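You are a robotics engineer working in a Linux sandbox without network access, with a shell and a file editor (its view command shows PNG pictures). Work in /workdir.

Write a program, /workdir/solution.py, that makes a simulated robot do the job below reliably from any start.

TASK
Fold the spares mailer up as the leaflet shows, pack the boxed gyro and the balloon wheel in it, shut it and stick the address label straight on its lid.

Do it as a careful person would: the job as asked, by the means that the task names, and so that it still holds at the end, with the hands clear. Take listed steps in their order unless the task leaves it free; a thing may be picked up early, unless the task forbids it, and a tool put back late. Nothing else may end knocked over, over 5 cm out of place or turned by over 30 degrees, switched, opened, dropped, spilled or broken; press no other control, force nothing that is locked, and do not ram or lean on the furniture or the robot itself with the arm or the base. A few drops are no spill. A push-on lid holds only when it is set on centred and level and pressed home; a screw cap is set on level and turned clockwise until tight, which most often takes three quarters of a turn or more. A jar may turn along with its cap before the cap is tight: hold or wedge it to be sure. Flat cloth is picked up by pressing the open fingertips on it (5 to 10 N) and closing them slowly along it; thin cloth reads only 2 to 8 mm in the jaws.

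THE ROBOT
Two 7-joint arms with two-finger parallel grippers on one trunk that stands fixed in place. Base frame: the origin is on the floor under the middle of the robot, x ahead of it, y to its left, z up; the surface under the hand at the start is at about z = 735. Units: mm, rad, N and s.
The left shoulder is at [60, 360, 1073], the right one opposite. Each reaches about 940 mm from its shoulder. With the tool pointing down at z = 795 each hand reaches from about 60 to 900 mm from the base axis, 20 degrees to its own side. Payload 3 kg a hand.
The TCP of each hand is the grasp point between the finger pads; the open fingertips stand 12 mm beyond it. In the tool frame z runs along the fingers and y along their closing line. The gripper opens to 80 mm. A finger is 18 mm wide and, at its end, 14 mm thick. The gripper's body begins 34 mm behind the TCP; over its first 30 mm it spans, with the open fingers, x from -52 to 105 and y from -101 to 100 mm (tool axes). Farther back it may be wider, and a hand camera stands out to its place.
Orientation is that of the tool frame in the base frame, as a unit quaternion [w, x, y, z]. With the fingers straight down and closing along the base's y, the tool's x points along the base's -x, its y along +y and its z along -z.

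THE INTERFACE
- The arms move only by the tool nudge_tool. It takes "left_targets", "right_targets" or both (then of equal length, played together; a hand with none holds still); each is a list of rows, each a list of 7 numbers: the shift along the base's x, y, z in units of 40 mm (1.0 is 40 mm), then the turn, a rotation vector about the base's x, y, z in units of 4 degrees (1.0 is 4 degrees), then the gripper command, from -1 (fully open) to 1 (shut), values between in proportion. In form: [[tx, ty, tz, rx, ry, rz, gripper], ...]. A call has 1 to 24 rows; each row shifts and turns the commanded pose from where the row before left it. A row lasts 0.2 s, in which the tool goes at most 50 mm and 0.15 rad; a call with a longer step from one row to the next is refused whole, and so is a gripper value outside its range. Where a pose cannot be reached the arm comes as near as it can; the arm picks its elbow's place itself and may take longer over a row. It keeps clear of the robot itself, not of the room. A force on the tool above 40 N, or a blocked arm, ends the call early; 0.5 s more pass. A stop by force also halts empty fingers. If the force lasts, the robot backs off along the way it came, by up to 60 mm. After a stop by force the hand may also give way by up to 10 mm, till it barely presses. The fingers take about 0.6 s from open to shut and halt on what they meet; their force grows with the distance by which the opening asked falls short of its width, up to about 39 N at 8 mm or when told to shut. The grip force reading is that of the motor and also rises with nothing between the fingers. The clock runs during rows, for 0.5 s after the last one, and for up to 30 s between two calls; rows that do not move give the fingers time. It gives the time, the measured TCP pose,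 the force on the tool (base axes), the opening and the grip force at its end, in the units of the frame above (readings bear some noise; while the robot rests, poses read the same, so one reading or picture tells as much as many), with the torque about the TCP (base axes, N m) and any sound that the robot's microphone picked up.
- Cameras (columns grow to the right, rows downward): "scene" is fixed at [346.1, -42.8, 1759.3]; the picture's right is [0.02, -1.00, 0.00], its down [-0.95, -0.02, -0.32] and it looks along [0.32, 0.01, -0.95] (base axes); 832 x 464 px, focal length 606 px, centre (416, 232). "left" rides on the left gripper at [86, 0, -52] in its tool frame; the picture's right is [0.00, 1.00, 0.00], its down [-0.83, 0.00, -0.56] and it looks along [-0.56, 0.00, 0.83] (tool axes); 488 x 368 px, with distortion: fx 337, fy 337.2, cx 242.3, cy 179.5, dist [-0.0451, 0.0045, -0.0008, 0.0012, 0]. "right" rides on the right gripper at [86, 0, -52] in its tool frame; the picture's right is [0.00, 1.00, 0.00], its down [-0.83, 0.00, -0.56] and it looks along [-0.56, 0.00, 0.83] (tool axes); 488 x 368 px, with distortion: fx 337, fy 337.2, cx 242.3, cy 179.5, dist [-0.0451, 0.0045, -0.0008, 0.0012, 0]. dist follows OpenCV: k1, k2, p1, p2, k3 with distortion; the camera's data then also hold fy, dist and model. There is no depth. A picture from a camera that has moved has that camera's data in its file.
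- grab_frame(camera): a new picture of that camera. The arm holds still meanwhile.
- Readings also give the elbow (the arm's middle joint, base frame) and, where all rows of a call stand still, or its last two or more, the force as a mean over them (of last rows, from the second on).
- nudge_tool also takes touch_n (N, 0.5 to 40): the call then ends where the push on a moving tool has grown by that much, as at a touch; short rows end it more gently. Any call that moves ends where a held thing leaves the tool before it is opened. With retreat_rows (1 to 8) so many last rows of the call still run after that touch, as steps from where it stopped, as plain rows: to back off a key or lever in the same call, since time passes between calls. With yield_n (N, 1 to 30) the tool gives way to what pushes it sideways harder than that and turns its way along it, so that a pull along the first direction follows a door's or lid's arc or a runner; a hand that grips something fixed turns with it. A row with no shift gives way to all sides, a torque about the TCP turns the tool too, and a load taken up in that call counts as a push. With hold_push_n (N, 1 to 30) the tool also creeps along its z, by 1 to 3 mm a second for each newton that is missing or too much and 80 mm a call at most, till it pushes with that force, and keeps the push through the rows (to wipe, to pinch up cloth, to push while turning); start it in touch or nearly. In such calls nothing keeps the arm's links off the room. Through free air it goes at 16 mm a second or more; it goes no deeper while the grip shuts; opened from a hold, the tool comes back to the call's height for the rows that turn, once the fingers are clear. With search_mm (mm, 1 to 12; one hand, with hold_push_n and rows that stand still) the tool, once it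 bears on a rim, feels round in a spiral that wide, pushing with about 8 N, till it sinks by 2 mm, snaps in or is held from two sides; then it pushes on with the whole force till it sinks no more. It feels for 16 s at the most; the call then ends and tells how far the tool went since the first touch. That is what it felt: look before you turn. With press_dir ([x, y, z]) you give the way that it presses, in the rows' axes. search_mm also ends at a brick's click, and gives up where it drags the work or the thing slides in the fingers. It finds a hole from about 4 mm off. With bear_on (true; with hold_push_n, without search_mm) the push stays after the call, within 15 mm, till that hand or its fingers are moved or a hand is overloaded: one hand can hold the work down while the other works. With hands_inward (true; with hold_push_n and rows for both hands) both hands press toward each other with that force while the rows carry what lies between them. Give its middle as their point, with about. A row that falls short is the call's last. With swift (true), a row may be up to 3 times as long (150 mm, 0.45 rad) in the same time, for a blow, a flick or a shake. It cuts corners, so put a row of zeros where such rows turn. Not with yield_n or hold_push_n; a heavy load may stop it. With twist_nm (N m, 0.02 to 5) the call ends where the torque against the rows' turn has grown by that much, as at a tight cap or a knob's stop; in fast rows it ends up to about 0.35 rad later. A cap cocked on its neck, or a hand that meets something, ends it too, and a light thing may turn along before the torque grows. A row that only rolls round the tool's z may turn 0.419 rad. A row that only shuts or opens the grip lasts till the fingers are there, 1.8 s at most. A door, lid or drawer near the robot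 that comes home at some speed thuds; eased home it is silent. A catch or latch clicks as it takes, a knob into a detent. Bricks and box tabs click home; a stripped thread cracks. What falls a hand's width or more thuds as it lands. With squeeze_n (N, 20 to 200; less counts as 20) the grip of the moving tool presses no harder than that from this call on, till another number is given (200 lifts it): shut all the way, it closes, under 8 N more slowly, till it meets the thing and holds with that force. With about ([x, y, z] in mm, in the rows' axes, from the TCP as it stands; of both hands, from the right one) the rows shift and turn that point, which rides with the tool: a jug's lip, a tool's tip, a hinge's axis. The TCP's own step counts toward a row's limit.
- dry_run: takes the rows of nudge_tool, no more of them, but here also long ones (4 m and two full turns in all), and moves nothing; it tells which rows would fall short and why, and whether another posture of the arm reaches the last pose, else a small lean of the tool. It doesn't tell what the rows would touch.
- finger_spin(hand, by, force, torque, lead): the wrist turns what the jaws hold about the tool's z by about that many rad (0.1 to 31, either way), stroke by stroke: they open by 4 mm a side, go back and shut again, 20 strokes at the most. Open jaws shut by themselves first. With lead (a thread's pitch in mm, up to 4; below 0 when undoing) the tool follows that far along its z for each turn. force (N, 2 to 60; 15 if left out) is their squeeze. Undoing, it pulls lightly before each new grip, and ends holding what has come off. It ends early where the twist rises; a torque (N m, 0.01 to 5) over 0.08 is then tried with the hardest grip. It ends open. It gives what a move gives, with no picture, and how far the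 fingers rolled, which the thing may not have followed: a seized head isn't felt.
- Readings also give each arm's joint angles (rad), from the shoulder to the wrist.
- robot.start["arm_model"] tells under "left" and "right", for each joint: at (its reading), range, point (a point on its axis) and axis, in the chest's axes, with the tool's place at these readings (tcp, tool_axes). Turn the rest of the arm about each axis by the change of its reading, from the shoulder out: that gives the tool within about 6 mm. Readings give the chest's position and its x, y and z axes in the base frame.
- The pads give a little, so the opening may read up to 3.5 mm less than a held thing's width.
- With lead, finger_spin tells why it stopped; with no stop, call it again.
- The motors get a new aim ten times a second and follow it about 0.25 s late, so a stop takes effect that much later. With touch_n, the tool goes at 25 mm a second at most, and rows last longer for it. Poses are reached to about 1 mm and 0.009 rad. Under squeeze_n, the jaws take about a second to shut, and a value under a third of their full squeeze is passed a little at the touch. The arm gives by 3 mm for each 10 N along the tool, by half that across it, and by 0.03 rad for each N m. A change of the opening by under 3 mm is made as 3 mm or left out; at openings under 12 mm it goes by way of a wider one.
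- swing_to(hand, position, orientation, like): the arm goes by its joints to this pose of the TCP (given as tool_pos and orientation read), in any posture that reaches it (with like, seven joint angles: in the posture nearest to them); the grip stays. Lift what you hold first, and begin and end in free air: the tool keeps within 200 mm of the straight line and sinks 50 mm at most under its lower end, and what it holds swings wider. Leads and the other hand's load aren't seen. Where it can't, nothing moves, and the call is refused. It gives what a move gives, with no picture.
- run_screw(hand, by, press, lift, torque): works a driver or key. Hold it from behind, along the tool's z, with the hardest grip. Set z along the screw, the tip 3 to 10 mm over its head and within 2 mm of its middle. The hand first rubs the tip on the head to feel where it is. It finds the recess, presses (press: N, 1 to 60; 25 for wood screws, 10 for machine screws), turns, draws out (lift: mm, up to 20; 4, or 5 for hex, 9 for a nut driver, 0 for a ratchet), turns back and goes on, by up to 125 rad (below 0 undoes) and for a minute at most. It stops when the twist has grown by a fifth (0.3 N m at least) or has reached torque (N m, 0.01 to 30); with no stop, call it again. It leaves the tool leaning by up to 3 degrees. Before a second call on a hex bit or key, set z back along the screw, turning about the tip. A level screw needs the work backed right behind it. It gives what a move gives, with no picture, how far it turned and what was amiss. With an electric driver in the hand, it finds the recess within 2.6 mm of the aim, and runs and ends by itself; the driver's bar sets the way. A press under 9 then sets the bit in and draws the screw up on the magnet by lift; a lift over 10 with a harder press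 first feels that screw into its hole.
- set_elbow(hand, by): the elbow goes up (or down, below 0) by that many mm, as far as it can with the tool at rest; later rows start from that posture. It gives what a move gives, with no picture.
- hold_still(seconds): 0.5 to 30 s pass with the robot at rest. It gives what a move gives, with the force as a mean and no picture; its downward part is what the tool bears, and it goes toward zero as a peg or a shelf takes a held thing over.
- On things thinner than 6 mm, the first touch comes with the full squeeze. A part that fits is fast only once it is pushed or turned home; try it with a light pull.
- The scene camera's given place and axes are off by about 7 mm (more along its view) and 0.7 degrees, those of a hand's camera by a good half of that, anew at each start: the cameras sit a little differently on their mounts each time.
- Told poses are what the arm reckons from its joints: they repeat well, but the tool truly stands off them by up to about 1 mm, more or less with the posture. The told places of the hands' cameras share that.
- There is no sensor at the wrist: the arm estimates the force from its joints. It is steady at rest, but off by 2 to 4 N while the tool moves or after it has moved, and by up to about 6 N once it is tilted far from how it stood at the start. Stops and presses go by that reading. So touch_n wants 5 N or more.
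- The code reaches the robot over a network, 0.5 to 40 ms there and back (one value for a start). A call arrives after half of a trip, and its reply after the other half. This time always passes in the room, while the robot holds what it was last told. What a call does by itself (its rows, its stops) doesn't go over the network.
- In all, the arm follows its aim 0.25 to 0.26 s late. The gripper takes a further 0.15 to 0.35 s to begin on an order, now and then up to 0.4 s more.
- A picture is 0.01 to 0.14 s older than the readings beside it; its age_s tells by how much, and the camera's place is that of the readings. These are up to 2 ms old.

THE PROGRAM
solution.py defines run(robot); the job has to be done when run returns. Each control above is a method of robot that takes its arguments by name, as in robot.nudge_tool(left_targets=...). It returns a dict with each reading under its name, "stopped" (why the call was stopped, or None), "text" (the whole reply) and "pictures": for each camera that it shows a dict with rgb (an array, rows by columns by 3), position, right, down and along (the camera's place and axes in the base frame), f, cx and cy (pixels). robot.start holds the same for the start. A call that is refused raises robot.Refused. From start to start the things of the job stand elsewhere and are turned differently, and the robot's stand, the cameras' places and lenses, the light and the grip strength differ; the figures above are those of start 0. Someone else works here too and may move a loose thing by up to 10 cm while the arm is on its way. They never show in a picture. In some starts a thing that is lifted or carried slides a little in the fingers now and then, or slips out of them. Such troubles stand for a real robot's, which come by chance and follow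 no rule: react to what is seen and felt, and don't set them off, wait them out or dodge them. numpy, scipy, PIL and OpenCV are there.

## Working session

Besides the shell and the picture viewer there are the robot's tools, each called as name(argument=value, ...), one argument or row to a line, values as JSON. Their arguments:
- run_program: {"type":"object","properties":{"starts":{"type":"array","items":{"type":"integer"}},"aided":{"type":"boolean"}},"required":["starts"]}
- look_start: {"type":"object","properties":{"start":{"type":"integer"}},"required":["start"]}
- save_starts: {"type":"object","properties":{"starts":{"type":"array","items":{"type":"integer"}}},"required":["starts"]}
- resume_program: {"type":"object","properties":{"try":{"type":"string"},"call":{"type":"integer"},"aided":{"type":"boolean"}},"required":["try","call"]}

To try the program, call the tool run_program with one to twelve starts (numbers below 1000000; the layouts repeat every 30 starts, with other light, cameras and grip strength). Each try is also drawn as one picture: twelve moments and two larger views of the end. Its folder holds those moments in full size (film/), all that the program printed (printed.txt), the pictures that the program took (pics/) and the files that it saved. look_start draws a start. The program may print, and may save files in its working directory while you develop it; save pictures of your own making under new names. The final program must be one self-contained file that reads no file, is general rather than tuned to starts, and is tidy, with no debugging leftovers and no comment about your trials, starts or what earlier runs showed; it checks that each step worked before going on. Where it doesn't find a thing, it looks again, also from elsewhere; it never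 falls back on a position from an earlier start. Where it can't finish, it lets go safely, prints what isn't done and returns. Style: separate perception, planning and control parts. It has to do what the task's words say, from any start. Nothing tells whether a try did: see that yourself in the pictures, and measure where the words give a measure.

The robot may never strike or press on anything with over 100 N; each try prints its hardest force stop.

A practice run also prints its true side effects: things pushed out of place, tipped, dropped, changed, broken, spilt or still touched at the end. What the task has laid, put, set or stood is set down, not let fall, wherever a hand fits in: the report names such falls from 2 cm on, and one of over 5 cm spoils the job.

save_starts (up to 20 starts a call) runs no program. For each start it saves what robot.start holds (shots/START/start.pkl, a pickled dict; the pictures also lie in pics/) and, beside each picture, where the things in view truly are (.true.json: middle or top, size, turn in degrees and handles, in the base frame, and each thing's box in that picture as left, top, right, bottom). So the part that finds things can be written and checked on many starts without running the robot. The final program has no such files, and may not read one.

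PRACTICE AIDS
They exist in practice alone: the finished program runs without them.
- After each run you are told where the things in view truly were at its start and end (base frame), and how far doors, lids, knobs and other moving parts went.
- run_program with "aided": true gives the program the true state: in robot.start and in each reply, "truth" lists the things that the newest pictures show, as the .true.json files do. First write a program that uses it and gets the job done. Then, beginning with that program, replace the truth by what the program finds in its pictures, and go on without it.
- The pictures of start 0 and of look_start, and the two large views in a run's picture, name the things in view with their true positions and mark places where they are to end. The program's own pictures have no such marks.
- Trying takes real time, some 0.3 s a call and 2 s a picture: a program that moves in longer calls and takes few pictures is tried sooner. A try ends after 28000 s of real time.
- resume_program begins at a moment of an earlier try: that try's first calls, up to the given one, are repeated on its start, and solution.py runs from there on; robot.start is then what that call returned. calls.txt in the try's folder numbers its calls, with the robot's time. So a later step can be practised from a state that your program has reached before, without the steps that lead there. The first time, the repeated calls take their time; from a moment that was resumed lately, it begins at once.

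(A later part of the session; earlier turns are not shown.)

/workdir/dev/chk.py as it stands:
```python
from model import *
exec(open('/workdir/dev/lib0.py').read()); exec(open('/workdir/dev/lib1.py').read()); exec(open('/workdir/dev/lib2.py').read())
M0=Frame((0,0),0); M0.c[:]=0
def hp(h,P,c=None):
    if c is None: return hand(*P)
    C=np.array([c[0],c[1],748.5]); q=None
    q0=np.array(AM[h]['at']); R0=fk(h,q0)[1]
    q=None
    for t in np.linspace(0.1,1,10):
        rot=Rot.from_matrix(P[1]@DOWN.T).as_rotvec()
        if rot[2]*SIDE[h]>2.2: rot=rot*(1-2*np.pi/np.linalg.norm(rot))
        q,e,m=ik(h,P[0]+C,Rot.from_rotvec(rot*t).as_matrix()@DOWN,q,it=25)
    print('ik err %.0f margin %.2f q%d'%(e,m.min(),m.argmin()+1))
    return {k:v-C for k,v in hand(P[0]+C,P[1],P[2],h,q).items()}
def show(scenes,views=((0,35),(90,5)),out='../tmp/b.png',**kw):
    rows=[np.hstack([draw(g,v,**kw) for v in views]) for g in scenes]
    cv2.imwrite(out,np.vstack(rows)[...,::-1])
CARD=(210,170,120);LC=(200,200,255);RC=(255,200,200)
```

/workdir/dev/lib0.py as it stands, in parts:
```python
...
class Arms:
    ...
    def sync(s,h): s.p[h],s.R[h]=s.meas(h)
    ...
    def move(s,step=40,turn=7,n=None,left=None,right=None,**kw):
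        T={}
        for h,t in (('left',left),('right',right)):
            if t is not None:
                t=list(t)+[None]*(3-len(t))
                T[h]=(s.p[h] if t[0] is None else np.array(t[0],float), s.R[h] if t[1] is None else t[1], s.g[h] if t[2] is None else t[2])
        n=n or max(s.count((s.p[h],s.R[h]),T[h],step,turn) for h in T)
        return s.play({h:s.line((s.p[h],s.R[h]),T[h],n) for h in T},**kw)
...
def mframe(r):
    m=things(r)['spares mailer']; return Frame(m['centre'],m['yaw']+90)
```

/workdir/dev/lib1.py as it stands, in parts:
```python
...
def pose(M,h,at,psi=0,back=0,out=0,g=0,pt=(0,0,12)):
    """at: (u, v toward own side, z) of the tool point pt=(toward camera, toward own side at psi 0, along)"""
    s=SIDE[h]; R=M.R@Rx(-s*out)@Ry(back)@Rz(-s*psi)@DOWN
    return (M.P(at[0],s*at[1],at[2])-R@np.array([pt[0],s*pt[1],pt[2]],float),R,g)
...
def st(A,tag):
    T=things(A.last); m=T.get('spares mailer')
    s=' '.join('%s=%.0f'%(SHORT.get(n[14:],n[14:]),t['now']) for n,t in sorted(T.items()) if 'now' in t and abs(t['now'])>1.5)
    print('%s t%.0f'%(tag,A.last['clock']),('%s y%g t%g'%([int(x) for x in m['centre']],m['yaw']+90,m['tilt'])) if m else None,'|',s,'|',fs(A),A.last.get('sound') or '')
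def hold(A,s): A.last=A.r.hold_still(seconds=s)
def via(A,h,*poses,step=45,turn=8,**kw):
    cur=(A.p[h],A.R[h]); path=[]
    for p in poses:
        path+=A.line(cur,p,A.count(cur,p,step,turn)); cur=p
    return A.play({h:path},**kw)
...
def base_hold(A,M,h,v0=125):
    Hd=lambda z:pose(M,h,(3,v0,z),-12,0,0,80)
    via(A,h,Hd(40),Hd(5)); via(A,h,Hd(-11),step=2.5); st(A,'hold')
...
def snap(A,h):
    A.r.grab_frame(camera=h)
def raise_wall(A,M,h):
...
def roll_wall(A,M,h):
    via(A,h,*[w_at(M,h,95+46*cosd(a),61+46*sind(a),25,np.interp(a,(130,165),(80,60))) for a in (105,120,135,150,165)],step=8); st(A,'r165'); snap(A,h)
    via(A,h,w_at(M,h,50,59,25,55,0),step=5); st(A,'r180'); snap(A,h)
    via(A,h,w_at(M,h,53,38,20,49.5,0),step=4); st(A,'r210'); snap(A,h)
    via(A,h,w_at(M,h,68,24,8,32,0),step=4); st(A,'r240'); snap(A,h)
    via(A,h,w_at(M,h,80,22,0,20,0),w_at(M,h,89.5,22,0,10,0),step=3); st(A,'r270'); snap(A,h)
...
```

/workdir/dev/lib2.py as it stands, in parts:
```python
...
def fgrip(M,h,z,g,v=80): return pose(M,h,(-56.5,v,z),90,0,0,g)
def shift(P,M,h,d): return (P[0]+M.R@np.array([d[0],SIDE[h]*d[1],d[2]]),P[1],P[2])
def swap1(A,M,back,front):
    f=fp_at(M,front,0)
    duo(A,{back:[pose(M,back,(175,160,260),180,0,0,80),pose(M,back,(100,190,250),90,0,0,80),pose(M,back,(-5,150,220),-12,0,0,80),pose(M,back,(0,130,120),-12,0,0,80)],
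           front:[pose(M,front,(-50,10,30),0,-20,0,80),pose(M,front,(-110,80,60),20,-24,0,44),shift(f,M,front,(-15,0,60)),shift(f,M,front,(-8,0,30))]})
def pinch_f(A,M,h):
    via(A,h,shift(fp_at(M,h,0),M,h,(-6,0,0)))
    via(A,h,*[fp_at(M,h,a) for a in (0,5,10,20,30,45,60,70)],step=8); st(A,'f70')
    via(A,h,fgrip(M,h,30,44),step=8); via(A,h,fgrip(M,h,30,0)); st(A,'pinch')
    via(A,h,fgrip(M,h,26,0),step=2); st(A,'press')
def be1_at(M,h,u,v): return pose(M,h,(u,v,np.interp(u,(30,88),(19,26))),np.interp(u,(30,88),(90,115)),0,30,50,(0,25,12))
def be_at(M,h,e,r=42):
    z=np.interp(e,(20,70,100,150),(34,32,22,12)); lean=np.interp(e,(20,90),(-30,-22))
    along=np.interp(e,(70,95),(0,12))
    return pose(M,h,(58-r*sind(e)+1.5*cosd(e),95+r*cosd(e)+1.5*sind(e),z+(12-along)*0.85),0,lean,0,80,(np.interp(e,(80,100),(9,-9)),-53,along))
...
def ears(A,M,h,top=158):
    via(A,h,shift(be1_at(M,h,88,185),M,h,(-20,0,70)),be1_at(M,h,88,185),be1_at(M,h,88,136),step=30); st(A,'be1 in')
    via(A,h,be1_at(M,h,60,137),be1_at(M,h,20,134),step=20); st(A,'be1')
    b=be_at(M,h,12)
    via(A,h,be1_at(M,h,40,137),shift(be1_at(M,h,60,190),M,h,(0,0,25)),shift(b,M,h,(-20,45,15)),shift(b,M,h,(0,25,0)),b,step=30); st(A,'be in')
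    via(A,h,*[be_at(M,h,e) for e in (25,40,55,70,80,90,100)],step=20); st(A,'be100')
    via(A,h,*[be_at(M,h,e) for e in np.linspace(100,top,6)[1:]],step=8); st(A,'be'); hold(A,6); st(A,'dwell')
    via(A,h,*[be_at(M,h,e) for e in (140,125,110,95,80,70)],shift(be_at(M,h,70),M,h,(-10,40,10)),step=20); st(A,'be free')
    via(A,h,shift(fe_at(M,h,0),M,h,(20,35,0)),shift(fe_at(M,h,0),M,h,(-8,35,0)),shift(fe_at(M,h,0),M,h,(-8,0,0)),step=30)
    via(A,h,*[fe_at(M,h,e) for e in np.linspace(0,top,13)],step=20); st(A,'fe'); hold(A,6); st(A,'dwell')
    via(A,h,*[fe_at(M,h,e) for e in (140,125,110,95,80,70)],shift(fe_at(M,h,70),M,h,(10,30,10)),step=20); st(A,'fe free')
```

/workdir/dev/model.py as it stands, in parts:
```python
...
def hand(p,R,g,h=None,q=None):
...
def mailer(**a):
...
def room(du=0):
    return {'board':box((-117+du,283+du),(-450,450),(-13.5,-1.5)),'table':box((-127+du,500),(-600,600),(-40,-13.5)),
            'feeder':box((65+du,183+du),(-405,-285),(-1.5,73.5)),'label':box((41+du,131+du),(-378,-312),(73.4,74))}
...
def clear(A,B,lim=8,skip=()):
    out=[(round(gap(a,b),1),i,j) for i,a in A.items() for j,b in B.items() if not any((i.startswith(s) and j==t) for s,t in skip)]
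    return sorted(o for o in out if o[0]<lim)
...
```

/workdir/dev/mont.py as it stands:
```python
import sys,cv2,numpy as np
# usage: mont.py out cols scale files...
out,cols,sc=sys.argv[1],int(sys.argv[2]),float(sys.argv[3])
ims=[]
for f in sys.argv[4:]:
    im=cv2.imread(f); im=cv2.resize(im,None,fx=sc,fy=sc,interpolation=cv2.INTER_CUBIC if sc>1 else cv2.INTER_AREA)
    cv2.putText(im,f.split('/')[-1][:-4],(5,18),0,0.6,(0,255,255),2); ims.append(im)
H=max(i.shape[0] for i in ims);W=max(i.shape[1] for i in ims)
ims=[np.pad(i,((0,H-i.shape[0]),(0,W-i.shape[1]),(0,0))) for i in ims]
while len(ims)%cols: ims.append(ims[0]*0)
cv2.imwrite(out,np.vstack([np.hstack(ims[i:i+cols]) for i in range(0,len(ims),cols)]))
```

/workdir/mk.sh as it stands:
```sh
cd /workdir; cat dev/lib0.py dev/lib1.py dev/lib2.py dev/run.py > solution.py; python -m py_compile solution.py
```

resume_program(
  try="runs/027_start0",
  call=16,
  aided=true,
)

```text
start 0: the program ran to its end; ended at 104 s after 30 calls; force stops 1, the hardest at 40 N; side effects: pc label feed is still touched; pc label is still touched; pc box front is still touched; picture: runs/034_start0/film.png
truly, at the start (base frame, mm): spares mailer middle [619.0, -6.0, 748.0], turned -90.0 degrees; boxed gyro middle [763.0, 316.0, 755.0], turned 56.0 degrees; spares mailer inside top [623.0, -6.0, 750.0], turned -90.0 degrees; balloon wheel middle [590.0, 272.0, 755.0], turned -167.0 degrees; address label middle [707.0, -350.0, 822.0], turned -90.0 degrees; spares mailer right front ear middle [535.0, -126.0, 748.0], turned to -0.0 degrees (shut 90.0, open 0.0); spares mailer right wall top middle [620.0, -166.0, 748.0], turned to -0.0 degrees (shut 90.0, open 0.0); spares mailer right outer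 wall middle [620.0, -134.0, 748.0], turned to 0.0 degrees (shut 90.0, open 0.0); spares mailer right inner wall middle [620.0, -198.0, 748.0], turned to -0.0 degrees (shut 90.0, open 0.0); spares mailer right back ear middle [704.0, -125.0, 748.0], turned to 0.0 degrees (shut 90.0, open 0.0); spares mailer front wall middle [533.0, -7.0, 748.0], turned to 0.0 degrees (shut 90.0, open 0.0); spares mailer back wall middle [704.0, -5.0, 748.0], turned to -0.0 degrees (shut 90.0, open 0.0); spares mailer left inner wall middle [617.0, 186.0, 748.0], turned to -0.0 degrees (shut 90.0, open 0.0); black project board middle [702.0, -5.0, 741.0], turned -90.0 degrees; spares mailer left front ear middle [533.0, 113.0, 748.0], turned to -0.0 degrees (shut 90.0, open 0.0); spares mailer left wall top middle [617.0, 154.0, 748.0], turned to -0.0 degrees (shut 90.0, open 0.0)
truly, at the end (base frame, mm): spares mailer middle [595.0, 2.0, 749.0], turned -94.0 degrees; boxed gyro middle [763.0, 316.0, 755.0], turned 56.0 degrees; spares mailer inside top [599.0, 2.0, 750.0], turned -94.0 degrees; balloon wheel middle [590.0, 272.0, 755.0], turned -167.0 degrees; address label middle [707.0, -350.0, 822.0], turned -90.0 degrees; spares mailer left front ear middle [546.0, 125.0, 776.0], turned to 0.1 degrees (shut 90.0, open 0.0); spares mailer front wall middle [538.0, 6.0, 777.0], turned to 88.5 degrees (shut 90.0, open 0.0); spares mailer right inner wall middle [582.0, -189.0, 749.0], turned to 0.3 degrees (shut 90.0, open 0.0); spares mailer right back ear middle [655.0, -120.0, 776.0], turned to -25.3 degrees (shut 90.0, open 0.0); spares mailer left outer wall middle [604.0, 129.0, 749.0], turned to 0.1 degrees (shut 90.0, open 0.0); spares mailer right wall top middle [584.0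, -158.0, 749.0], turned to -0.4 degrees (shut 90.0, open 0.0); spares mailer right lid wing middle [671.0, -112.0, 857.0], turned to 1.4 degrees (shut 90.0, open 0.0); spares mailer left wall top middle [606.0, 161.0, 749.0], turned to -0.0 degrees (shut 90.0, open 0.0); spares mailer right outer wall middle [586.0, -125.0, 749.0], turned to 0.0 degrees (shut 90.0, open 0.0); spares mailer left back ear middle [674.0, 112.0, 775.0], turned to -32.7 degrees (shut 90.0, open 0.0); spares mailer left inner wall middle [608.0, 193.0, 749.0], turned to 0.0 degrees (shut 90.0, open 0.0)
truly, parts that move: spares mailer right front ear turns from 90 (shut) to 0 (open) degrees: -0 at the start, -0 to 0.7 on the way, 0.7 at the end; spares mailer right wall top turns from 90 (shut) to 0 (open) degrees: -0 at the start, -0.5 to -0 on the way, -0.4 at the end; spares mailer right outer wall turns from 90 (shut) to 0 (open) degrees: 0 at the start, 0 to 1.6 on the way, 0 at the end; spares mailer right inner wall turns from 90 (shut) to 0 (open) degrees: -0 at the start, -0 to 0.6 on the way, 0.3 at the end; spares mailer right back ear turns from 90 (shut) to 0 (open) degrees: 0 at the start, -58.6 to 1.6 on the way, -25.3 at the end; spares mailer front wall turns from 90 (shut) to 0 (open) degrees: 0 at the start, 0 to 88.9 on the way, 88.5 at the end; spares mailer back wall turns from 90 (shut) to 0 (open) degrees: -0 at the start, -0 to 155.1 on the way, 88.4 at the end; spares mailer left inner wall turns from 90 (shut) to 0 (open) degrees: -0 at the start, -0 to -0 on the way, 0 at the end
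hold t45 [590, -2, 748] y-4 t0 | B=47 | l F[-4, 6, 26] e[0, 0, 11] r F[-1, 0, 0] e[0, 0, 0] 
b90 t48 [590, -2, 748] y-4 t0 | B=89 RBe=2 | l F[-2, 5, 26] e[0, 0, 11] r F[2, 0, 0] e[1, 0, 0] 
b135 t50 [590, -2, 748] y-4 t0 | B=130 lid=-9 | l F[-3, 4, 26] e[0, 0, 11] r F[5, -5, 5] e[4, -2, 3] 
b145 t52 [590, -2, 748] y-4 t0 | B=136 lid=-17 RBe=-2 | l F[-2, 5, 26] e[0, 0, 11] r F[7, -4, 9] e[5, -2, 5] 
b150 t55 [590, -2, 748] y-4 t0 | B=138 lid=-20 RBe=-6 | l F[-3, 5, 26] e[0, 0, 11] r F[7, -7, 13] e[6, -2, 7] 
b155 t57 [590, -2, 748] y-4 t0 | B=140 lid=-24 RBe=-12 | l F[-3, 5, 26] e[0, 0, 11] r F[7, -6, 16] e[6, -2, 9] 
b160 t60 [590, -2, 748] y-4 t0 | B=144 lid=-31 RBe=-22 | l F[-3, 6, 25] e[0, 0, 11] r F[5, -6, 20] e[6, -2, 10] 
b165 t62 [590, -2, 748] y-4 t0 | B=148 lid=-36 RBe=-30 | l F[-3, 6, 25] e[0, 0, 11] r F[4, -7, 22] e[6, -2, 11] 
b170 t65 [590, -2, 748] y-4 t0 | B=154 lid=-46 RBe=-54 | l F[-3, 5, 25] e[0, 0, 11] r F[1, -7, 23] e[5, -1, 11] 
dwell t74 [590, -2, 748] y-4 t0 | B=155 lid=-48 RBe=-59 | l F[-3, 5, 25] e[0, 0, 11] r F[1, -7, 22] e[4, -2, 10] 
free t79 [590, -2, 748] y-4 t0 | B=90 LBe=-33 lid=-23 RBe=-25 | l F[-3, 4, 25] e[0, 0, 11] r F[-1, 0, 0] e[0, 1, 0] 
swap t87 [589, -1, 748] y-4 t0 | lid=-23 RBe=-25 | l F[0, -1, 2] e[0, 0, 0] r F[-1, 0, 0] e[1, 0, 1] 
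hold t90 [589, -1, 748] y-4 t0 | B=89 RBe=-25 | l F[0, 0, 1] e[0, 0, 0] r F[-8, -5, 26] e[2, -1, 12] 
f70 t94 [598, 0, 751] y-6 t2 | B=89 F=59 RBe=-25 Ro=2 | l F[-4, 2, -1] e[-1, 1, 0] r F[2, -2, 25] e[6, 0, 13] 
pinch t96 [593, 1, 748] y-5 t0 | F=88 LBe=-33 RBe=-25 | l F[4, -3, 0] e[2, -1, 2] r F[-1, 1, 25] e[5, 2, 13] 
press t97 [593, 1, 748] y-5 t0 | F=88 LBe=-33 RBe=-25 | l F[3, 0, 10] e[3, -1, 6] r F[-1, 1, 25] e[5, 2, 13] 
up t101 [594, 2, 749] y-4 t0 | B=88 F=89 LBe=-33 | l F[1, 0, 11] e[3, -1, 6] r F[0, -1, -1] e[1, 0, 1] 
STOPPED stopped in row 14 (right hand): the force on the tool passed its limit at 40 N (the readin
stop left p [543.1  80.6 792.3] err [ 3.9 -1.1  5.8] aerr 1.0 F [-0.2, -1.1, 2.4] w 2.9 q [0.049, 0.571, 0.438, 2.159, -0.513, 0.494, -0.759]
stop right p [ 642.3 -201.2  810.1] err [ -6.3 -47.9  30.5] aerr 3.7 F [-1.9, 2.4, 5.0] w 49.7 q [-0.74, 0.894, 0.897, 2.086, -0.489, 0.407, -1.564]
ERR t104 [595, 2, 749] y-4 t0 | F=88 LBe=-33 RBe=-25 | l F[0, -1, 2] e[4, -1, 6] r F[-2, 2, 5] e[-6, -48, 30]
```

```bash
cd /workdir/dev; python - <<'E'
s=open('lib2.py').read()
a=s.index('def be1_at'); b=s.index('def be_at')
s=s[:a]+"def be1_at(M,h,u,v,g=80,up=0): return pose(M,h,(u,v,np.interp(u,(30,88),(22,27))),90,np.interp(u,(50,90),(0,-8)),30,g,(0,g/2,12+up))\n"+s[b:]
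a=s.index("    via(A,h,shift(be1_at(M,h,88,185)"); b=s.index("    via(A,h,*[be_at(M,h,e) for e in (25")
s=s[:a]+"""    via(A,h,be1_at(M,h,93,150,80,70),be1_at(M,h,93,138),step=30); st(A,'be1 in')
    via(A,h,be1_at(M,h,55,137),be1_at(M,h,55,137,50),be1_at(M,h,55,137,50),be1_at(M,h,55,137,50),be1_at(M,h,20,134,50),step=15); st(A,'be1')
    b=be_at(M,h,8)
    via(A,h,be1_at(M,h,35,137,50),be1_at(M,h,40,150,50,45),shift(b,M,h,(-25,40,25)),shift(b,M,h,(0,25,0)),b,step=30); st(A,'be in')
"""+s[b:]
s=s.replace("pose(M,back,(-5,150,220),-12,0,0,80),pose(M,back,(0,130,120),-12,0,0,80)","pose(M,back,(-5,150,220),-12,0,0,80),pose(M,back,(-3,100,120),-12,0,0,80)")
s+='''def base_hold(A,M,h,v0=85):
    Hd=lambda z:pose(M,h,(-3,v0,z),-12,0,0,80)
    via(A,h,Hd(40),Hd(5)); via(A,h,Hd(-11),step=2.5); st(A,'hold')
'''
open('lib2.py','w').write(s)
E
cat > t1.py <<'E'
from chk import *
h='right';o='left'
H=hand(*fgrip(M0,o,26,3))
base=dict(F=90,B=89,lid=-23)
def c(tag,P,**a):
    m=mailer(**{**base,**a})[0]; hh=hand(*P)
    print(tag,[(x,i,j) for x,i,j in clear(hh,{**m,**room(24)},12)][:6],[(x,i,j) for x,i,j in clear(hh,H,20)][:2])
for a,e in (((93,150,80,70),-33),((93,144,80,35),-33),((93,138),-33),((75,138),-20),((55,137),3),((55,137,50),3),((20,134,50),50),((40,150,50,45),25)): c('be1 %s'%(a,),be1_at(M0,h,*a),RBe=e)
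c('be8',be_at(M0,h,8),RBe=20)
H=hand(*fgrip(M0,o,30,44))
c('hold',pose(M0,h,(-3,85,0),-12,0,0,80),RBe=-30)
E
python t1.py; cut -c1-60 ../runs/034_start0/calls.txt | sed -n '26,50p'
```

```text
be1 (93, 150, 80, 70) [] []
be1 (93, 144, 80, 35) [] []
be1 (93, 138) [(3.4, 'tip-', 'RBe'), (7.8, 'block', 'Rw'), (9.7, 'tip+', 'Ro'), (11.9, 'body', 'RFe')] []
be1 (75, 138) [(-3.5, 'tip-', 'RBe'), (5.4, 'fin-', 'RBe')] []
be1 (55, 137) [(-1.8, 'tip-', 'RBe'), (7.2, 'fin-', 'RBe'), (10.4, 'fin+', 'RFe')] []
be1 (55, 137, 50) [(-1.8, 'tip-', 'RBe'), (7.2, 'fin-', 'RBe')] []
be1 (20, 134, 50) [(-1.4, 'tip-', 'RBe'), (5.8, 'fin+', 'RFe'), (11.0, 'tip+', 'RFe'), (11.2, 'fin-', 'RBe')] []
be1 (40, 150, 50, 45) [] []
be8 [(3.8, 'fin+', 'RBe'), (6.1, 'tip+', 'RBe'), (7.7, 'body', 'Rw'), (8.2, 'fin+', 'Rw'), (10.9, 'body', 'lid')] []
hold [(-1.5, 'tip+', 'base'), (-1.5, 'tip-', 'Ro'), (1.5, 'tip+', 'board'), (1.5, 'tip-', 'board'), (4.4, 'block', 'B'), (4.5, 'block', 'lid')] []
26 57.3 s hold_still
27 58.2 s nudge_tool
28 59.8 s hold_still
29 60.7 s nudge_tool
30 62.2 s hold_still
31 63.2 s nudge_tool
32 64.7 s hold_still
33 74.2 s hold_still
34 76.3 s nudge_tool
35 78.8 s nudge_tool
36 84.3 s nudge_tool
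37 86.7 s nudge_tool
38 87.8 s nudge_tool
39 89.7 s nudge_tool
40 90.4 s nudge_tool
41 93.6 s nudge_tool
42 94.9 s nudge_tool
43 96.4 s nudge_tool
44 97.3 s nudge_tool
45 100.8 s nudge_tool
46 104.1 s nudge_tool
```

```bash
cd /workdir; python - <<'E'
s=open('dev/lib2.py').read()
s=s.replace("np.interp(u,(30,88),(22,27))),90,np.interp(u,(50,90),(0,-8))","np.interp(u,(30,97),(22,30))),90,np.interp(u,(50,97),(0,-11))").replace("be1_at(M,h,93,150,80,70),be1_at(M,h,93,138)","be1_at(M,h,97,150,80,70),be1_at(M,h,97,138)").replace("(-3,v0,z)","(-10,v0,z)").replace("(-3,100,120)","(-10,100,120)").replace("(-5,150,220)","(-10,150,220)")
open('dev/lib2.py','w').write(s)
E
cat > dev/run.py <<'E'
def run(robot):
    A=Arms(robot); M=mframe(robot.start)
    back='right'; front='left'
    A.p[front][2]-=11
    try:
        swap1(A,M,back,front); st(A,'swap')
        base_hold(A,M,back); pinch_f(A,M,front); M=mframe(A.last)
        via(A,back,pose(M,back,(-10,110,90),-12,0,0,80),pose(M,back,(0,190,130),45,0,15,80)); st(A,'up'); M=mframe(A.last)
        ears(A,M,back); M=mframe(A.last)
        raise_wall(A,M,back); roll_wall(A,M,back)
    except RuntimeError as e: st(A,'ERR')
E
sed -i '/A.p\[front\]\[2\]-=11/d' dev/run.py; sh mk.sh
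```

```text
(no output)
```

resume_program(
  try="runs/034_start0",
  call=35,
  aided=true,
)

```text
start 0: the program ran to its end; ended at 91 s after 5 calls; force stops 1, the hardest at 40 N; side effects: pc box is still touched; pc box front is still touched; pc box right side is still touched; picture: runs/035_start0/film.png
truly, at the start (base frame, mm): spares mailer middle [619.0, -6.0, 748.0], turned -90.0 degrees; boxed gyro middle [763.0, 316.0, 755.0], turned 56.0 degrees; spares mailer inside top [623.0, -6.0, 750.0], turned -90.0 degrees; balloon wheel middle [590.0, 272.0, 755.0], turned -167.0 degrees; address label middle [707.0, -350.0, 822.0], turned -90.0 degrees; spares mailer right front ear middle [535.0, -126.0, 748.0], turned to -0.0 degrees (shut 90.0, open 0.0); spares mailer right wall top middle [620.0, -166.0, 748.0], turned to -0.0 degrees (shut 90.0, open 0.0); spares mailer right outer wall middle [620.0, -134.0, 748.0], turned to 0.0 degrees (shut 90.0, open 0.0); spares mailer right inner wall middle [620.0, -198.0, 748.0], turned to -0.0 degrees (shut 90.0, open 0.0); spares mailer right back ear middle [704.0, -125.0, 748.0], turned to 0.0 degrees (shut 90.0, open 0.0); spares mailer front wall middle [533.0, -7.0, 748.0], turned to 0.0 degrees (shut 90.0, open 0.0); spares mailer back wall middle [704.0, -5.0, 748.0], turned to -0.0 degrees (shut 90.0, open 0.0); spares mailer left inner wall middle [617.0, 186.0, 748.0], turned to -0.0 degrees (shut 90.0, open 0.0); black project board middle [702.0, -5.0, 741.0], turned -90.0 degrees; spares mailer left front ear middle [533.0, 113.0, 748.0], turned to -0.0 degrees (shut 90.0, open 0.0); spares mailer left wall top middle [617.0, 154.0, 748.0], turned to -0.0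 degrees (shut 90.0, open 0.0)
truly, at the end (base frame, mm): spares mailer middle [589.0, 0.0, 748.0], turned -94.0 degrees; boxed gyro middle [763.0, 316.0, 755.0], turned 56.0 degrees; spares mailer inside top [593.0, -1.0, 750.0], turned -94.0 degrees; balloon wheel middle [590.0, 272.0, 755.0], turned -167.0 degrees; address label middle [707.0, -350.0, 822.0], turned -90.0 degrees; spares mailer left front ear middle [514.0, 125.0, 749.0], turned to 1.2 degrees (shut 90.0, open 0.0); spares mailer right outer wall middle [580.0, -127.0, 748.0], turned to -0.0 degrees (shut 90.0, open 0.0); spares mailer right wall top middle [578.0, -160.0, 749.0], turned to 0.3 degrees (shut 90.0, open 0.0); spares mailer front wall middle [504.0, 6.0, 748.0], turned to -0.0 degrees (shut 90.0, open 0.0); spares mailer right back ear middle [648.0, -122.0, 776.0], turned to -25.3 degrees (shut 90.0, open 0.0); spares mailer right front ear middle [497.0, -114.0, 749.0], turned to 0.2 degrees (shut 90.0, open 0.0); spares mailer right inner wall middle [576.0, -191.0, 749.0], turned to 0.0 degrees (shut 90.0, open 0.0); spares mailer back wall middle [646.0, -4.0, 778.0], turned to 88.7 degrees (shut 90.0, open 0.0); spares mailer left outer wall middle [598.0, 127.0, 749.0], turned to 0.1 degrees (shut 90.0, open 0.0); spares mailer left wall top middle [601.0, 159.0, 749.0], turned to -0.0 degrees (shut 90.0, open 0.0); spares mailer right lid wing middle [662.0, -114.0, 858.0], turned to 1.4 degrees (shut 90.0, open 0.0)
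truly, parts that move: spares mailer right front ear turns from 90 (shut) to 0 (open) degrees: -0 at the start, -0 to 0.2 on the way, 0.2 at the end; spares mailer right wall top turns from 90 (shut) to 0 (open) degrees: -0 at the start, -0 to 0.3 on the way, 0.3 at the end; spares mailer right outer wall turns from 90 (shut) to 0 (open) degrees: 0 at the start, 0 to 0.1 on the way, -0 at the end; spares mailer right inner wall turns from 90 (shut) to 0 (open) degrees: -0 at the start, -0 to -0 on the way, 0 at the end; spares mailer right back ear turns from 90 (shut) to 0 (open) degrees: 0 at the start, -58.6 to 1.6 on the way, -25.3 at the end; spares mailer front wall turns from 90 (shut) to 0 (open) degrees: 0 at the start, 0 to 1.1 on the way, -0 at the end; spares mailer back wall turns from 90 (shut) to 0 (open) degrees: -0 at the start, -0 to 155.1 on the way, 88.7 at the end; spares mailer left inner wall turns from 90 (shut) to 0 (open) degrees: -0 at the start, -0 to -0 on the way, 0 at the end
swap t87 [588, -1, 748] y-4 t0 | lid=-23 RBe=-25 | l F[1, 0, 2] e[0, 1, -11] r F[-1, 0, 0] e[1, 0, 0] 
hold t90 [588, 0, 748] y-4 t0 | B=89 RBe=-25 | l F[0, 0, 1] e[0, 1, -11] r F[-10, -7, 27] e[1, 1, 13] 
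STOPPED stopped in row 1 (left hand): the force on the tool passed its limit at 40 N (the readings
stop left p [494.7  86.1 752.4] err [-1.2  1.3 -5. ] aerr 0.2 F [-1.5, 1.2, 5.6] w 43.6 q [0.641, 0.581, -0.182, 2.208, -1.824, 0.079, 0.675]
stop right p [575.7 -85.2 762.5] err [ 1.6  0.9 13. ] aerr 0.3 F [0.3, 0.2, 0.2] w 79.6 q [0.155, 0.668, 0.309, 2.04, -0.417, 0.489, 1.054]
ERR t92 [589, 0, 748] y-4 t0 | B=89 RBe=-25 | l F[-2, 1, 6] e[-1, 1, -5] r F[0, 0, 0] e[2, 1, 13]
```

```bash
cd /workdir; python - <<'E'
s=open('dev/run.py').read()
s=s.replace("    try:\n","    try:\n        A.move(left=(A.p['left']+[0,0,25],)); A.sync('left')\n")
open('dev/run.py','w').write(s)
E
sh mk.sh
```

```text
(no output)
```

resume_program(
  try="runs/034_start0",
  call=35,
  aided=true,
)

```text
start 0: the program ran to its end; ended at 163 s after 42 calls; force stops 0; side effects: pc box front is still touched; pc box right side is still touched; pc box right inner is still touched; picture: runs/036_start0/film.png
truly, at the start (base frame, mm): spares mailer middle [619.0, -6.0, 748.0], turned -90.0 degrees; boxed gyro middle [763.0, 316.0, 755.0], turned 56.0 degrees; spares mailer inside top [623.0, -6.0, 750.0], turned -90.0 degrees; balloon wheel middle [590.0, 272.0, 755.0], turned -167.0 degrees; address label middle [707.0, -350.0, 822.0], turned -90.0 degrees; spares mailer right front ear middle [535.0, -126.0, 748.0], turned to -0.0 degrees (shut 90.0, open 0.0); spares mailer right wall top middle [620.0, -166.0, 748.0], turned to -0.0 degrees (shut 90.0, open 0.0); spares mailer right outer wall middle [620.0, -134.0, 748.0], turned to 0.0 degrees (shut 90.0, open 0.0); spares mailer right inner wall middle [620.0, -198.0, 748.0], turned to -0.0 degrees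 (shut 90.0, open 0.0); spares mailer right back ear middle [704.0, -125.0, 748.0], turned to 0.0 degrees (shut 90.0, open 0.0); spares mailer front wall middle [533.0, -7.0, 748.0], turned to 0.0 degrees (shut 90.0, open 0.0); spares mailer back wall middle [704.0, -5.0, 748.0], turned to -0.0 degrees (shut 90.0, open 0.0); spares mailer left inner wall middle [617.0, 186.0, 748.0], turned to -0.0 degrees (shut 90.0, open 0.0); black project board middle [702.0, -5.0, 741.0], turned -90.0 degrees; spares mailer left front ear middle [533.0, 113.0, 748.0], turned to -0.0 degrees (shut 90.0, open 0.0); spares mailer left wall top middle [617.0, 154.0, 748.0], turned to -0.0 degrees (shut 90.0, open 0.0)
truly, at the end (base frame, mm): spares mailer middle [592.0, -1.0, 749.0], turned -94.0 degrees; boxed gyro middle [763.0, 316.0, 755.0], turned 56.0 degrees; spares mailer inside top [596.0, -1.0, 750.0], turned -94.0 degrees; balloon wheel middle [590.0, 272.0, 755.0], turned -167.0 degrees; address label middle [707.0, -350.0, 822.0], turned -90.0 degrees; spares mailer right inner wall middle [586.0, -90.0, 783.0], turned to 121.7 degrees (shut 90.0, open 0.0); spares mailer right outer wall middle [585.0, -99.0, 778.0], turned to 90.3 degrees (shut 90.0, open 0.0); spares mailer right wall top middle [585.0, -96.0, 809.0], turned to 50.8 degrees (shut 90.0, open 0.0); spares mailer right front ear middle [553.0, -93.0, 777.0], turned to 89.8 degrees (shut 90.0, open 0.0); spares mailer front wall middle [535.0, 4.0, 778.0], turned to 89.0 degrees (shut 90.0, open 0.0); spares mailer left outer wall middle [602.0, 127.0, 749.0], turned to 0.3 degrees (shut 90.0, open 0.0); spares mailer back wall middle [652.0, -5.0, 778.0], turned to 84.2 degrees (shut 90.0, open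 0.0); spares mailer right lid wing middle [673.0, -115.0, 855.0], turned to 1.3 degrees (shut 90.0, open 0.0); spares mailer left inner wall middle [606.0, 190.0, 749.0], turned to 0.0 degrees (shut 90.0, open 0.0); spares mailer left back ear middle [673.0, 110.0, 775.0], turned to -32.6 degrees (shut 90.0, open 0.0); spares mailer lid middle [681.0, -7.0, 854.0], turned to -23.2 degrees (shut 90.0, open 0.0)
truly, parts that move: spares mailer right front ear turns from 90 (shut) to 0 (open) degrees: -0 at the start, -0 to 155.6 on the way, 89.8 at the end; spares mailer right wall top turns from 90 (shut) to 0 (open) degrees: -0 at the start, -0 to 50.8 on the way, 50.8 at the end; spares mailer right outer wall turns from 90 (shut) to 0 (open) degrees: 0 at the start, 0 to 90.4 on the way, 90.3 at the end; spares mailer right inner wall turns from 90 (shut) to 0 (open) degrees: -0 at the start, -0 to 121.7 on the way, 121.7 at the end; spares mailer right back ear turns from 90 (shut) to 0 (open) degrees: 0 at the start, -25.3 to 162.3 on the way, 89.8 at the end; spares mailer front wall turns from 90 (shut) to 0 (open) degrees: 0 at the start, 0 to 90.1 on the way, 89 at the end; spares mailer back wall turns from 90 (shut) to 0 (open) degrees: -0 at the start, -0 to 93.3 on the way, 84.2 at the end; spares mailer left inner wall turns from 90 (shut) to 0 (open) degrees: -0 at the start, -0 to -0 on the way, 0 at the end
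 1] 
fe t129 [593, 0, 748] y-4 t0 | B=84 F=90 RBe=95 RFe=156 | l F[-2, 3, 12] e[2, 0, 5] r F[1, 0, -1] e[2, 0, 0] 
dwell t136 [592, 0, 748] y-4 t0 | B=84 F=90 RBe=95 RFe=154 | l F[-1, 1, 11] e[2, 0, 5] r F[1, 0, 0] e[2, 0, 0] 
fe free t138 [592, 0, 748] y-4 t0 | B=84 F=89 RBe=95 RFe=90 | l F[-2, 1, 12] e[2, 0, 5] r F[-1, 0, 1] e[1, 1, 0] 
edge t142 [592, 0, 749] y-4 t0 | B=84 F=89 RBe=95 RFe=90 | l F[-1, 0, 11] e[2, 0, 5] r F[-1, -6, 6] e[1, -2, 1] 
w19 t143 [592, 1, 749] y-4 t0 | B=84 F=90 RBe=95 RFe=90 Ri=6 Ro=3 Rt=7 | l F[0, 1, 11] e[3, 1, 5] r F[1, -6, 2] e[2, -3, 0] 
w36 t145 [592, 1, 748] y-4 t0 | B=84 F=89 RBe=95 RFe=90 Ri=25 Rt=18 | l F[0, 3, 11] e[2, 1, 5] r F[-1, -4, 2] e[2, -2, 0] 
w38 t146 [592, 1, 748] y-4 t0 | B=84 F=89 RBe=95 RFe=90 Ri=41 Rt=23 | l F[0, 2, 11] e[2, 1, 5] r F[0, -4, 2] e[2, -1, 1] 
w52 t148 [592, 1, 748] y-4 t0 | B=84 F=89 RBe=95 RFe=90 Ri=42 Ro=11 Rt=23 | l F[-1, 4, 11] e[2, 1, 5] r F[0, -2, 2] e[1, -1, 0] 
w70 t149 [592, 1, 748] y-4 t0 | B=84 F=89 RBe=95 RFe=90 Ri=37 Ro=27 Rt=21 | l F[-2, 5, 13] e[2, 1, 5] r F[0, -3, 0] e[1, 0, 0] 
w86 t150 [592, 1, 748] y-4 t0 | B=84 F=89 RBe=95 RFe=90 Ri=32 Ro=45 Rt=18 | l F[-1, 3, 11] e[2, 1, 5] r F[-2, -2, 2] e[1, 0, 0] 
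w97 t151 [592, 1, 748] y-4 t0 | B=84 F=89 RBe=95 RFe=90 Ri=29 Ro=60 Rt=16 | l F[-2, 3, 12] e[2, 1, 5] r F[-1, -1, 0] e[1, 0, -1] 
w90 t154 [592, 1, 748] y-4 t0 | B=84 F=89 RBe=95 RFe=90 Ri=29 Ro=73 Rt=15 | l F[-1, 2, 11] e[2, 1, 5] r F[-1, -2, 1] e[1, 1, 0] 
r165 t156 [592, 0, 748] y-4 t0 | B=84 F=89 RBe=95 RFe=90 Ri=56 Ro=90 Rt=28 | l F[0, 1, 9] e[2, 1, 5] r F[-1, -2, 4] e[1, 0, 1] 
r180 t158 [592, 0, 749] y-4 t0 | B=84 F=89 lid=-23 RBe=95 RFe=90 Ri=60 Ro=90 Rt=36 | l F[-1, 1, 10] e[2, 1, 5] r F[0, 0, 2] e[2, 0, 1] 
r210 t159 [592, 0, 748] y-4 t0 | B=84 F=89 RBe=95 RFe=90 Ri=86 Ro=90 Rt=37 | l F[-1, 1, 11] e[2, 1, 5] r F[0, 0, 2] e[1, 0, 0] 
r240 t160 [592, 0, 748] y-4 t0 | B=84 F=89 RBe=91 RFe=90 Ri=115 Ro=90 Rt=35 | l F[-1, 2, 11] e[2, 1, 5] r F[-1, -1, 3] e[2, -1, 1] 
STOPPED stopped in row 4 (right hand): the held thing left the tool; the commanded pose is now the
stop left p [541.4  81.7 791.8] err [ 2.2 -0.   5.3] aerr 0.5 F [0.2, -3.4, 1.6] w 2.5 q [0.038, 0.572, 0.449, 2.161, -0.515, 0.506, -0.763]
stop right p [587.1 -93.3 782.7] err [1.7 1.  0.2] aerr 0.3 F [-0.2, 1.4, 1.9] w 13.7 q [0.972, 0.681, -0.485, 2.018, 0.569, 0.576, 0.162]
ERR t163 [592, -1, 749] y-4 t0 | B=84 F=89 RBe=90 RFe=90 Ri=122 Ro=90 Rt=51 | l F[0, -3, 2] e[2, 0, 5] r F[0, 1, 2] e[2, 1, 0]
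```

```bash
cd /workdir; head -14 runs/036_start0/printed.txt | cut -c1-170; tail -3 runs/036_start0/calls.txt;  python dev/mont.py tmp/a.png 3 0.9 runs/036_start0/pics/*right.png runs/036_start0/film/11*
```

```text
swap t88 [590, -2, 748] y-4 t0 | B=90 lid=-23 RBe=-25 | l F[1, 1, 2] e[0, 0, -1] r F[0, 0, 0] e[1, 0, 1] 
hold t91 [591, -2, 748] y-4 t0 | B=90 RBe=-25 | l F[0, 1, 2] e[0, 0, 0] r F[-6, -6, 27] e[2, 0, 12] 
f70 t95 [594, -1, 748] y-5 t0 | B=89 F=65 RBe=-25 | l F[-5, 1, 2] e[-1, 0, 0] r F[-1, -2, 25] e[4, 1, 12] 
pinch t98 [593, 0, 748] y-4 t0 | B=89 F=88 RBe=-25 | l F[2, -2, 1] e[2, 0, 2] r F[-2, -1, 25] e[3, 2, 12] 
press t99 [593, 0, 748] y-4 t0 | B=89 F=89 RBe=-25 | l F[1, 1, 11] e[2, 0, 6] r F[-2, -1, 25] e[3, 2, 12] 
up t102 [593, -1, 749] y-4 t0 | B=89 F=89 RBe=-25 | l F[1, -1, 10] e[2, 0, 5] r F[-1, 1, 0] e[2, 0, -1] 
be1 in t104 [593, -1, 749] y-4 t0 | B=89 F=89 RBe=-25 | l F[0, 0, 12] e[2, 0, 5] r F[-1, 0, 1] e[1, 1, 0] 
be1 t107 [591, -1, 749] y-5 t0 | B=93 F=89 RBe=46 | l F[-1, 0, 12] e[2, 0, 5] r F[1, 0, 1] e[1, -1, 0] 
be in t111 [592, -1, 749] y-4 t0 | B=90 F=89 RBe=14 | l F[-1, 0, 12] e[2, 0, 5] r F[-1, -1, 0] e[1, -1, 0] 
be100 t113 [591, 1, 748] y-4 t0 | B=92 F=90 RBe=103 | l F[-1, 6, 14] e[2, 1, 5] r F[0, -2, 0] e[1, 0, 1] 
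be t115 [592, 1, 748] y-4 t0 | B=89 F=90 RBe=162 | l F[-2, 5, 15] e[2, 1, 5] r F[-1, -2, 1] e[1, 0, 1] 
dwell t122 [592, 1, 748] y-4 t0 | B=87 F=90 RBe=162 | l F[-1, 4, 14] e[2, 1, 5] r F[0, -2, 1] e[1, 0, 1] 
be free t124 [592, 0, 749] y-4 t0 | B=84 F=90 RBe=95 | l F[-2, 4, 14] e[2, 1, 5] r F[0, -2, 0] e[2, 0, 1] 
fe t129 [593, 0, 748] y-4 t0 | B=84 F=90 RBe=95 RFe=156 | l F[-2, 3, 12] e[2, 0, 5] r F[1, 0, -1] e[2, 0, 0] 
75 160.2 s nudge_tool
76 160.2 s grab_frame
77 162.9 s nudge_tool
```

View /workdir/tmp/a.png

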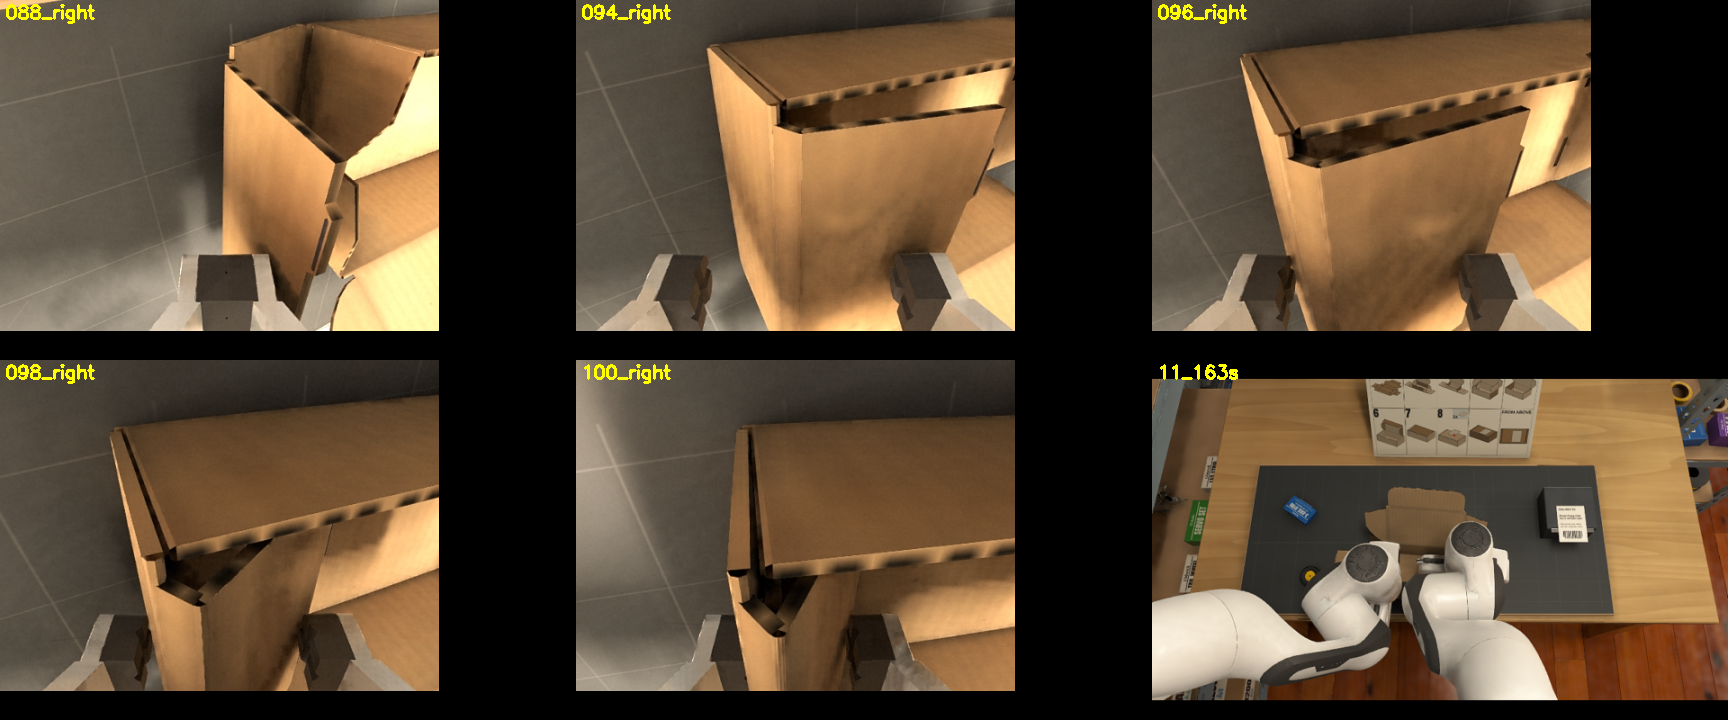

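```bash
cd /workdir; cat > dev/run.py <<'E'
def run(robot):
    A=Arms(robot); M=mframe(robot.start)
    h='right'; A.g['left']=0
    W=lambda z,g:pose(M,h,(0,94.5,z),0,0,0,g)
    try:
        A.move(left=(A.p['left']+[0,0,-4],),n=2)
        via(A,h,W(22,12)); st(A,'w'); print(A.last['right_gripper_width'],A.last['right_finger_force'])
        for z in (17,14,11,8,5,3):
            via(A,h,W(z,12),step=1.5); st(A,'z%d'%z); print(A.last['right_gripper_width'],A.last['right_finger_force'])
            if A.last['right_wrist_force'][2]>27: break
        via(A,h,W(z,0)); hold(A,1); st(A,'shut'); print(A.last['right_gripper_width'],A.last['right_finger_force']); snap(A,h)
        via(A,h,W(z,30)); st(A,'open')
        via(A,h,W(30,80),W(90,80)); st(A,'up'); snap(A,h)
    except RuntimeError as e: st(A,'ERR')
E
sh mk.sh
```

```text
(no output)
```

resume_program(
  try="runs/036_start0",
  call=77,
  aided=true,
)

```text
start 0: the program ran to its end; ended at 178 s after 14 calls; force stops 0; side effects: pc box front is still touched; picture: runs/037_start0/film.png
truly, at the start (base frame, mm): spares mailer middle [619.0, -6.0, 748.0], turned -90.0 degrees; boxed gyro middle [763.0, 316.0, 755.0], turned 56.0 degrees; spares mailer inside top [623.0, -6.0, 750.0], turned -90.0 degrees; balloon wheel middle [590.0, 272.0, 755.0], turned -167.0 degrees; address label middle [707.0, -350.0, 822.0], turned -90.0 degrees; spares mailer right front ear middle [535.0, -126.0, 748.0], turned to -0.0 degrees (shut 90.0, open 0.0); spares mailer right wall top middle [620.0, -166.0, 748.0], turned to -0.0 degrees (shut 90.0, open 0.0); spares mailer right outer wall middle [620.0, -134.0, 748.0], turned to 0.0 degrees (shut 90.0, open 0.0); spares mailer right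 inner wall middle [620.0, -198.0, 748.0], turned to -0.0 degrees (shut 90.0, open 0.0); spares mailer right back ear middle [704.0, -125.0, 748.0], turned to 0.0 degrees (shut 90.0, open 0.0); spares mailer front wall middle [533.0, -7.0, 748.0], turned to 0.0 degrees (shut 90.0, open 0.0); spares mailer back wall middle [704.0, -5.0, 748.0], turned to -0.0 degrees (shut 90.0, open 0.0); spares mailer left inner wall middle [617.0, 186.0, 748.0], turned to -0.0 degrees (shut 90.0, open 0.0); black project board middle [702.0, -5.0, 741.0], turned -90.0 degrees; spares mailer left front ear middle [533.0, 113.0, 748.0], turned to -0.0 degrees (shut 90.0, open 0.0); spares mailer left wall top middle [617.0, 154.0, 748.0], turned to -0.0 degrees (shut 90.0, open 0.0)
truly, at the end (base frame, mm): spares mailer middle [593.0, -1.0, 748.0], turned -94.0 degrees; boxed gyro middle [763.0, 316.0, 755.0], turned 56.0 degrees; spares mailer inside top [597.0, -2.0, 750.0], turned -94.0 degrees; balloon wheel middle [591.0, 272.0, 755.0], turned -167.0 degrees; address label middle [707.0, -350.0, 822.0], turned -90.0 degrees; spares mailer right inner wall middle [585.0, -108.0, 810.0], turned to 69.5 degrees (shut 90.0, open 0.0); spares mailer right wall top middle [583.0, -135.0, 798.0], turned to 39.8 degrees (shut 90.0, open 0.0); spares mailer front wall middle [536.0, 3.0, 777.0], turned to 89.2 degrees (shut 90.0, open 0.0); spares mailer right front ear middle [554.0, -94.0, 777.0], turned to 89.3 degrees (shut 90.0, open 0.0); spares mailer right outer wall middle [584.0, -117.0, 771.0], turned to 51.8 degrees (shut 90.0, open 0.0); spares mailer left outer wall middle [602.0, 126.0, 749.0], turned to 0.3 degrees (shut 90.0, open 0.0); spares mailer right lid wing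 middle [674.0, -116.0, 855.0], turned to 1.3 degrees (shut 90.0, open 0.0); spares mailer lid middle [682.0, -8.0, 854.0], turned to -23.2 degrees (shut 90.0, open 0.0); spares mailer back wall middle [652.0, -6.0, 778.0], turned to 84.2 degrees (shut 90.0, open 0.0); spares mailer left inner wall middle [607.0, 190.0, 749.0], turned to 0.0 degrees (shut 90.0, open 0.0); spares mailer left back ear middle [674.0, 109.0, 775.0], turned to -32.6 degrees (shut 90.0, open 0.0)
truly, parts that move: spares mailer right front ear turns from 90 (shut) to 0 (open) degrees: -0 at the start, -0 to 155.6 on the way, 89.3 at the end; spares mailer right wall top turns from 90 (shut) to 0 (open) degrees: -0 at the start, -0 to 70.5 on the way, 39.8 at the end; spares mailer right outer wall turns from 90 (shut) to 0 (open) degrees: 0 at the start, 0 to 90.5 on the way, 51.8 at the end; spares mailer right inner wall turns from 90 (shut) to 0 (open) degrees: -0 at the start, -0 to 122.6 on the way, 69.5 at the end; spares mailer right back ear turns from 90 (shut) to 0 (open) degrees: 0 at the start, -25.3 to 162.3 on the way, 87 at the end; spares mailer front wall turns from 90 (shut) to 0 (open) degrees: 0 at the start, 0 to 90.1 on the way, 89.2 at the end; spares mailer back wall turns from 90 (shut) to 0 (open) degrees: -0 at the start, -0 to 93.3 on the way, 84.2 at the end; spares mailer left inner wall turns from 90 (shut) to 0 (open) degrees: -0 at the start, -0 to -0 on the way, 0 at the end
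w t165 [592, -1, 749] y-5 t0 | B=84 F=89 RBe=90 RFe=90 Ri=122 Ro=90 Rt=55 | l F[-3, 0, 10] e[0, 0, 4] r F[1, 2, -1] e[0, 0, -1] 
10.4 5.1
z17 t167 [592, -1, 748] y-5 t0 | B=84 F=89 RBe=90 RFe=90 Ri=121 Ro=90 Rt=55 | l F[-2, -2, 10] e[0, 0, 4] r F[0, 2, 1] e[0, -1, 0] 
13.7 0.5
z14 t168 [592, -2, 748] y-5 t0 | B=84 F=89 RBe=90 RFe=90 Ri=121 Ro=90 Rt=56 | l F[-2, -2, 9] e[0, 0, 4] r F[-2, 0, 6] e[0, -1, 3] 
13.3 0.5
z11 t168 [592, -2, 748] y-5 t0 | B=84 F=89 RBe=90 RFe=90 Ri=107 Ro=90 Rt=69 | l F[-1, -2, 8] e[0, 0, 4] r F[-5, 0, 12] e[0, 0, 4] 
13.3 0.4
z8 t169 [592, -2, 748] y-5 t0 | B=84 F=89 RBe=90 RFe=90 Ri=107 Ro=90 Rt=69 | l F[-2, -1, 11] e[0, 0, 4] r F[-6, -1, 18] e[0, 0, 7] 
13.3 0.3
z5 t170 [592, -1, 748] y-5 t0 | B=84 F=89 RBe=90 RFe=90 Ri=107 Ro=90 Rt=70 | l F[-1, -1, 8] e[0, -1, 4] r F[-7, -2, 24] e[1, 0, 10] 
13.3 0.1
z3 t171 [592, -1, 748] y-5 t0 | B=84 F=89 RBe=90 RFe=90 Ri=107 Ro=90 Rt=70 | l F[0, -3, 6] e[0, -1, 4] r F[-8, -2, 28] e[0, 1, 12] 
13.3 0.1
shut t174 [592, -1, 748] y-4 t0 | B=84 F=89 RBe=90 RFe=90 Ri=110 Ro=90 Rt=70 | l F[-2, -1, 10] e[0, 0, 4] r F[-9, -5, 31] e[1, 0, 12] 
9.0 38.3
open t176 [593, -1, 748] y-4 t0 | B=84 F=89 RBe=89 RFe=89 Ri=104 Ro=89 Rt=62 | l F[-1, -1, 7] e[1, 0, 4] r F[-1, -1, 3] e[2, -1, 13] 
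up t178 [593, -1, 749] y-4 t0 | B=84 F=89 lid=-23 RBe=87 RFe=89 Ri=70 Ro=52 Rt=40 | l F[-1, -1, 8] e[1, -1, 4] r F[-1, -1, 0] e[0, -1, 0]
```

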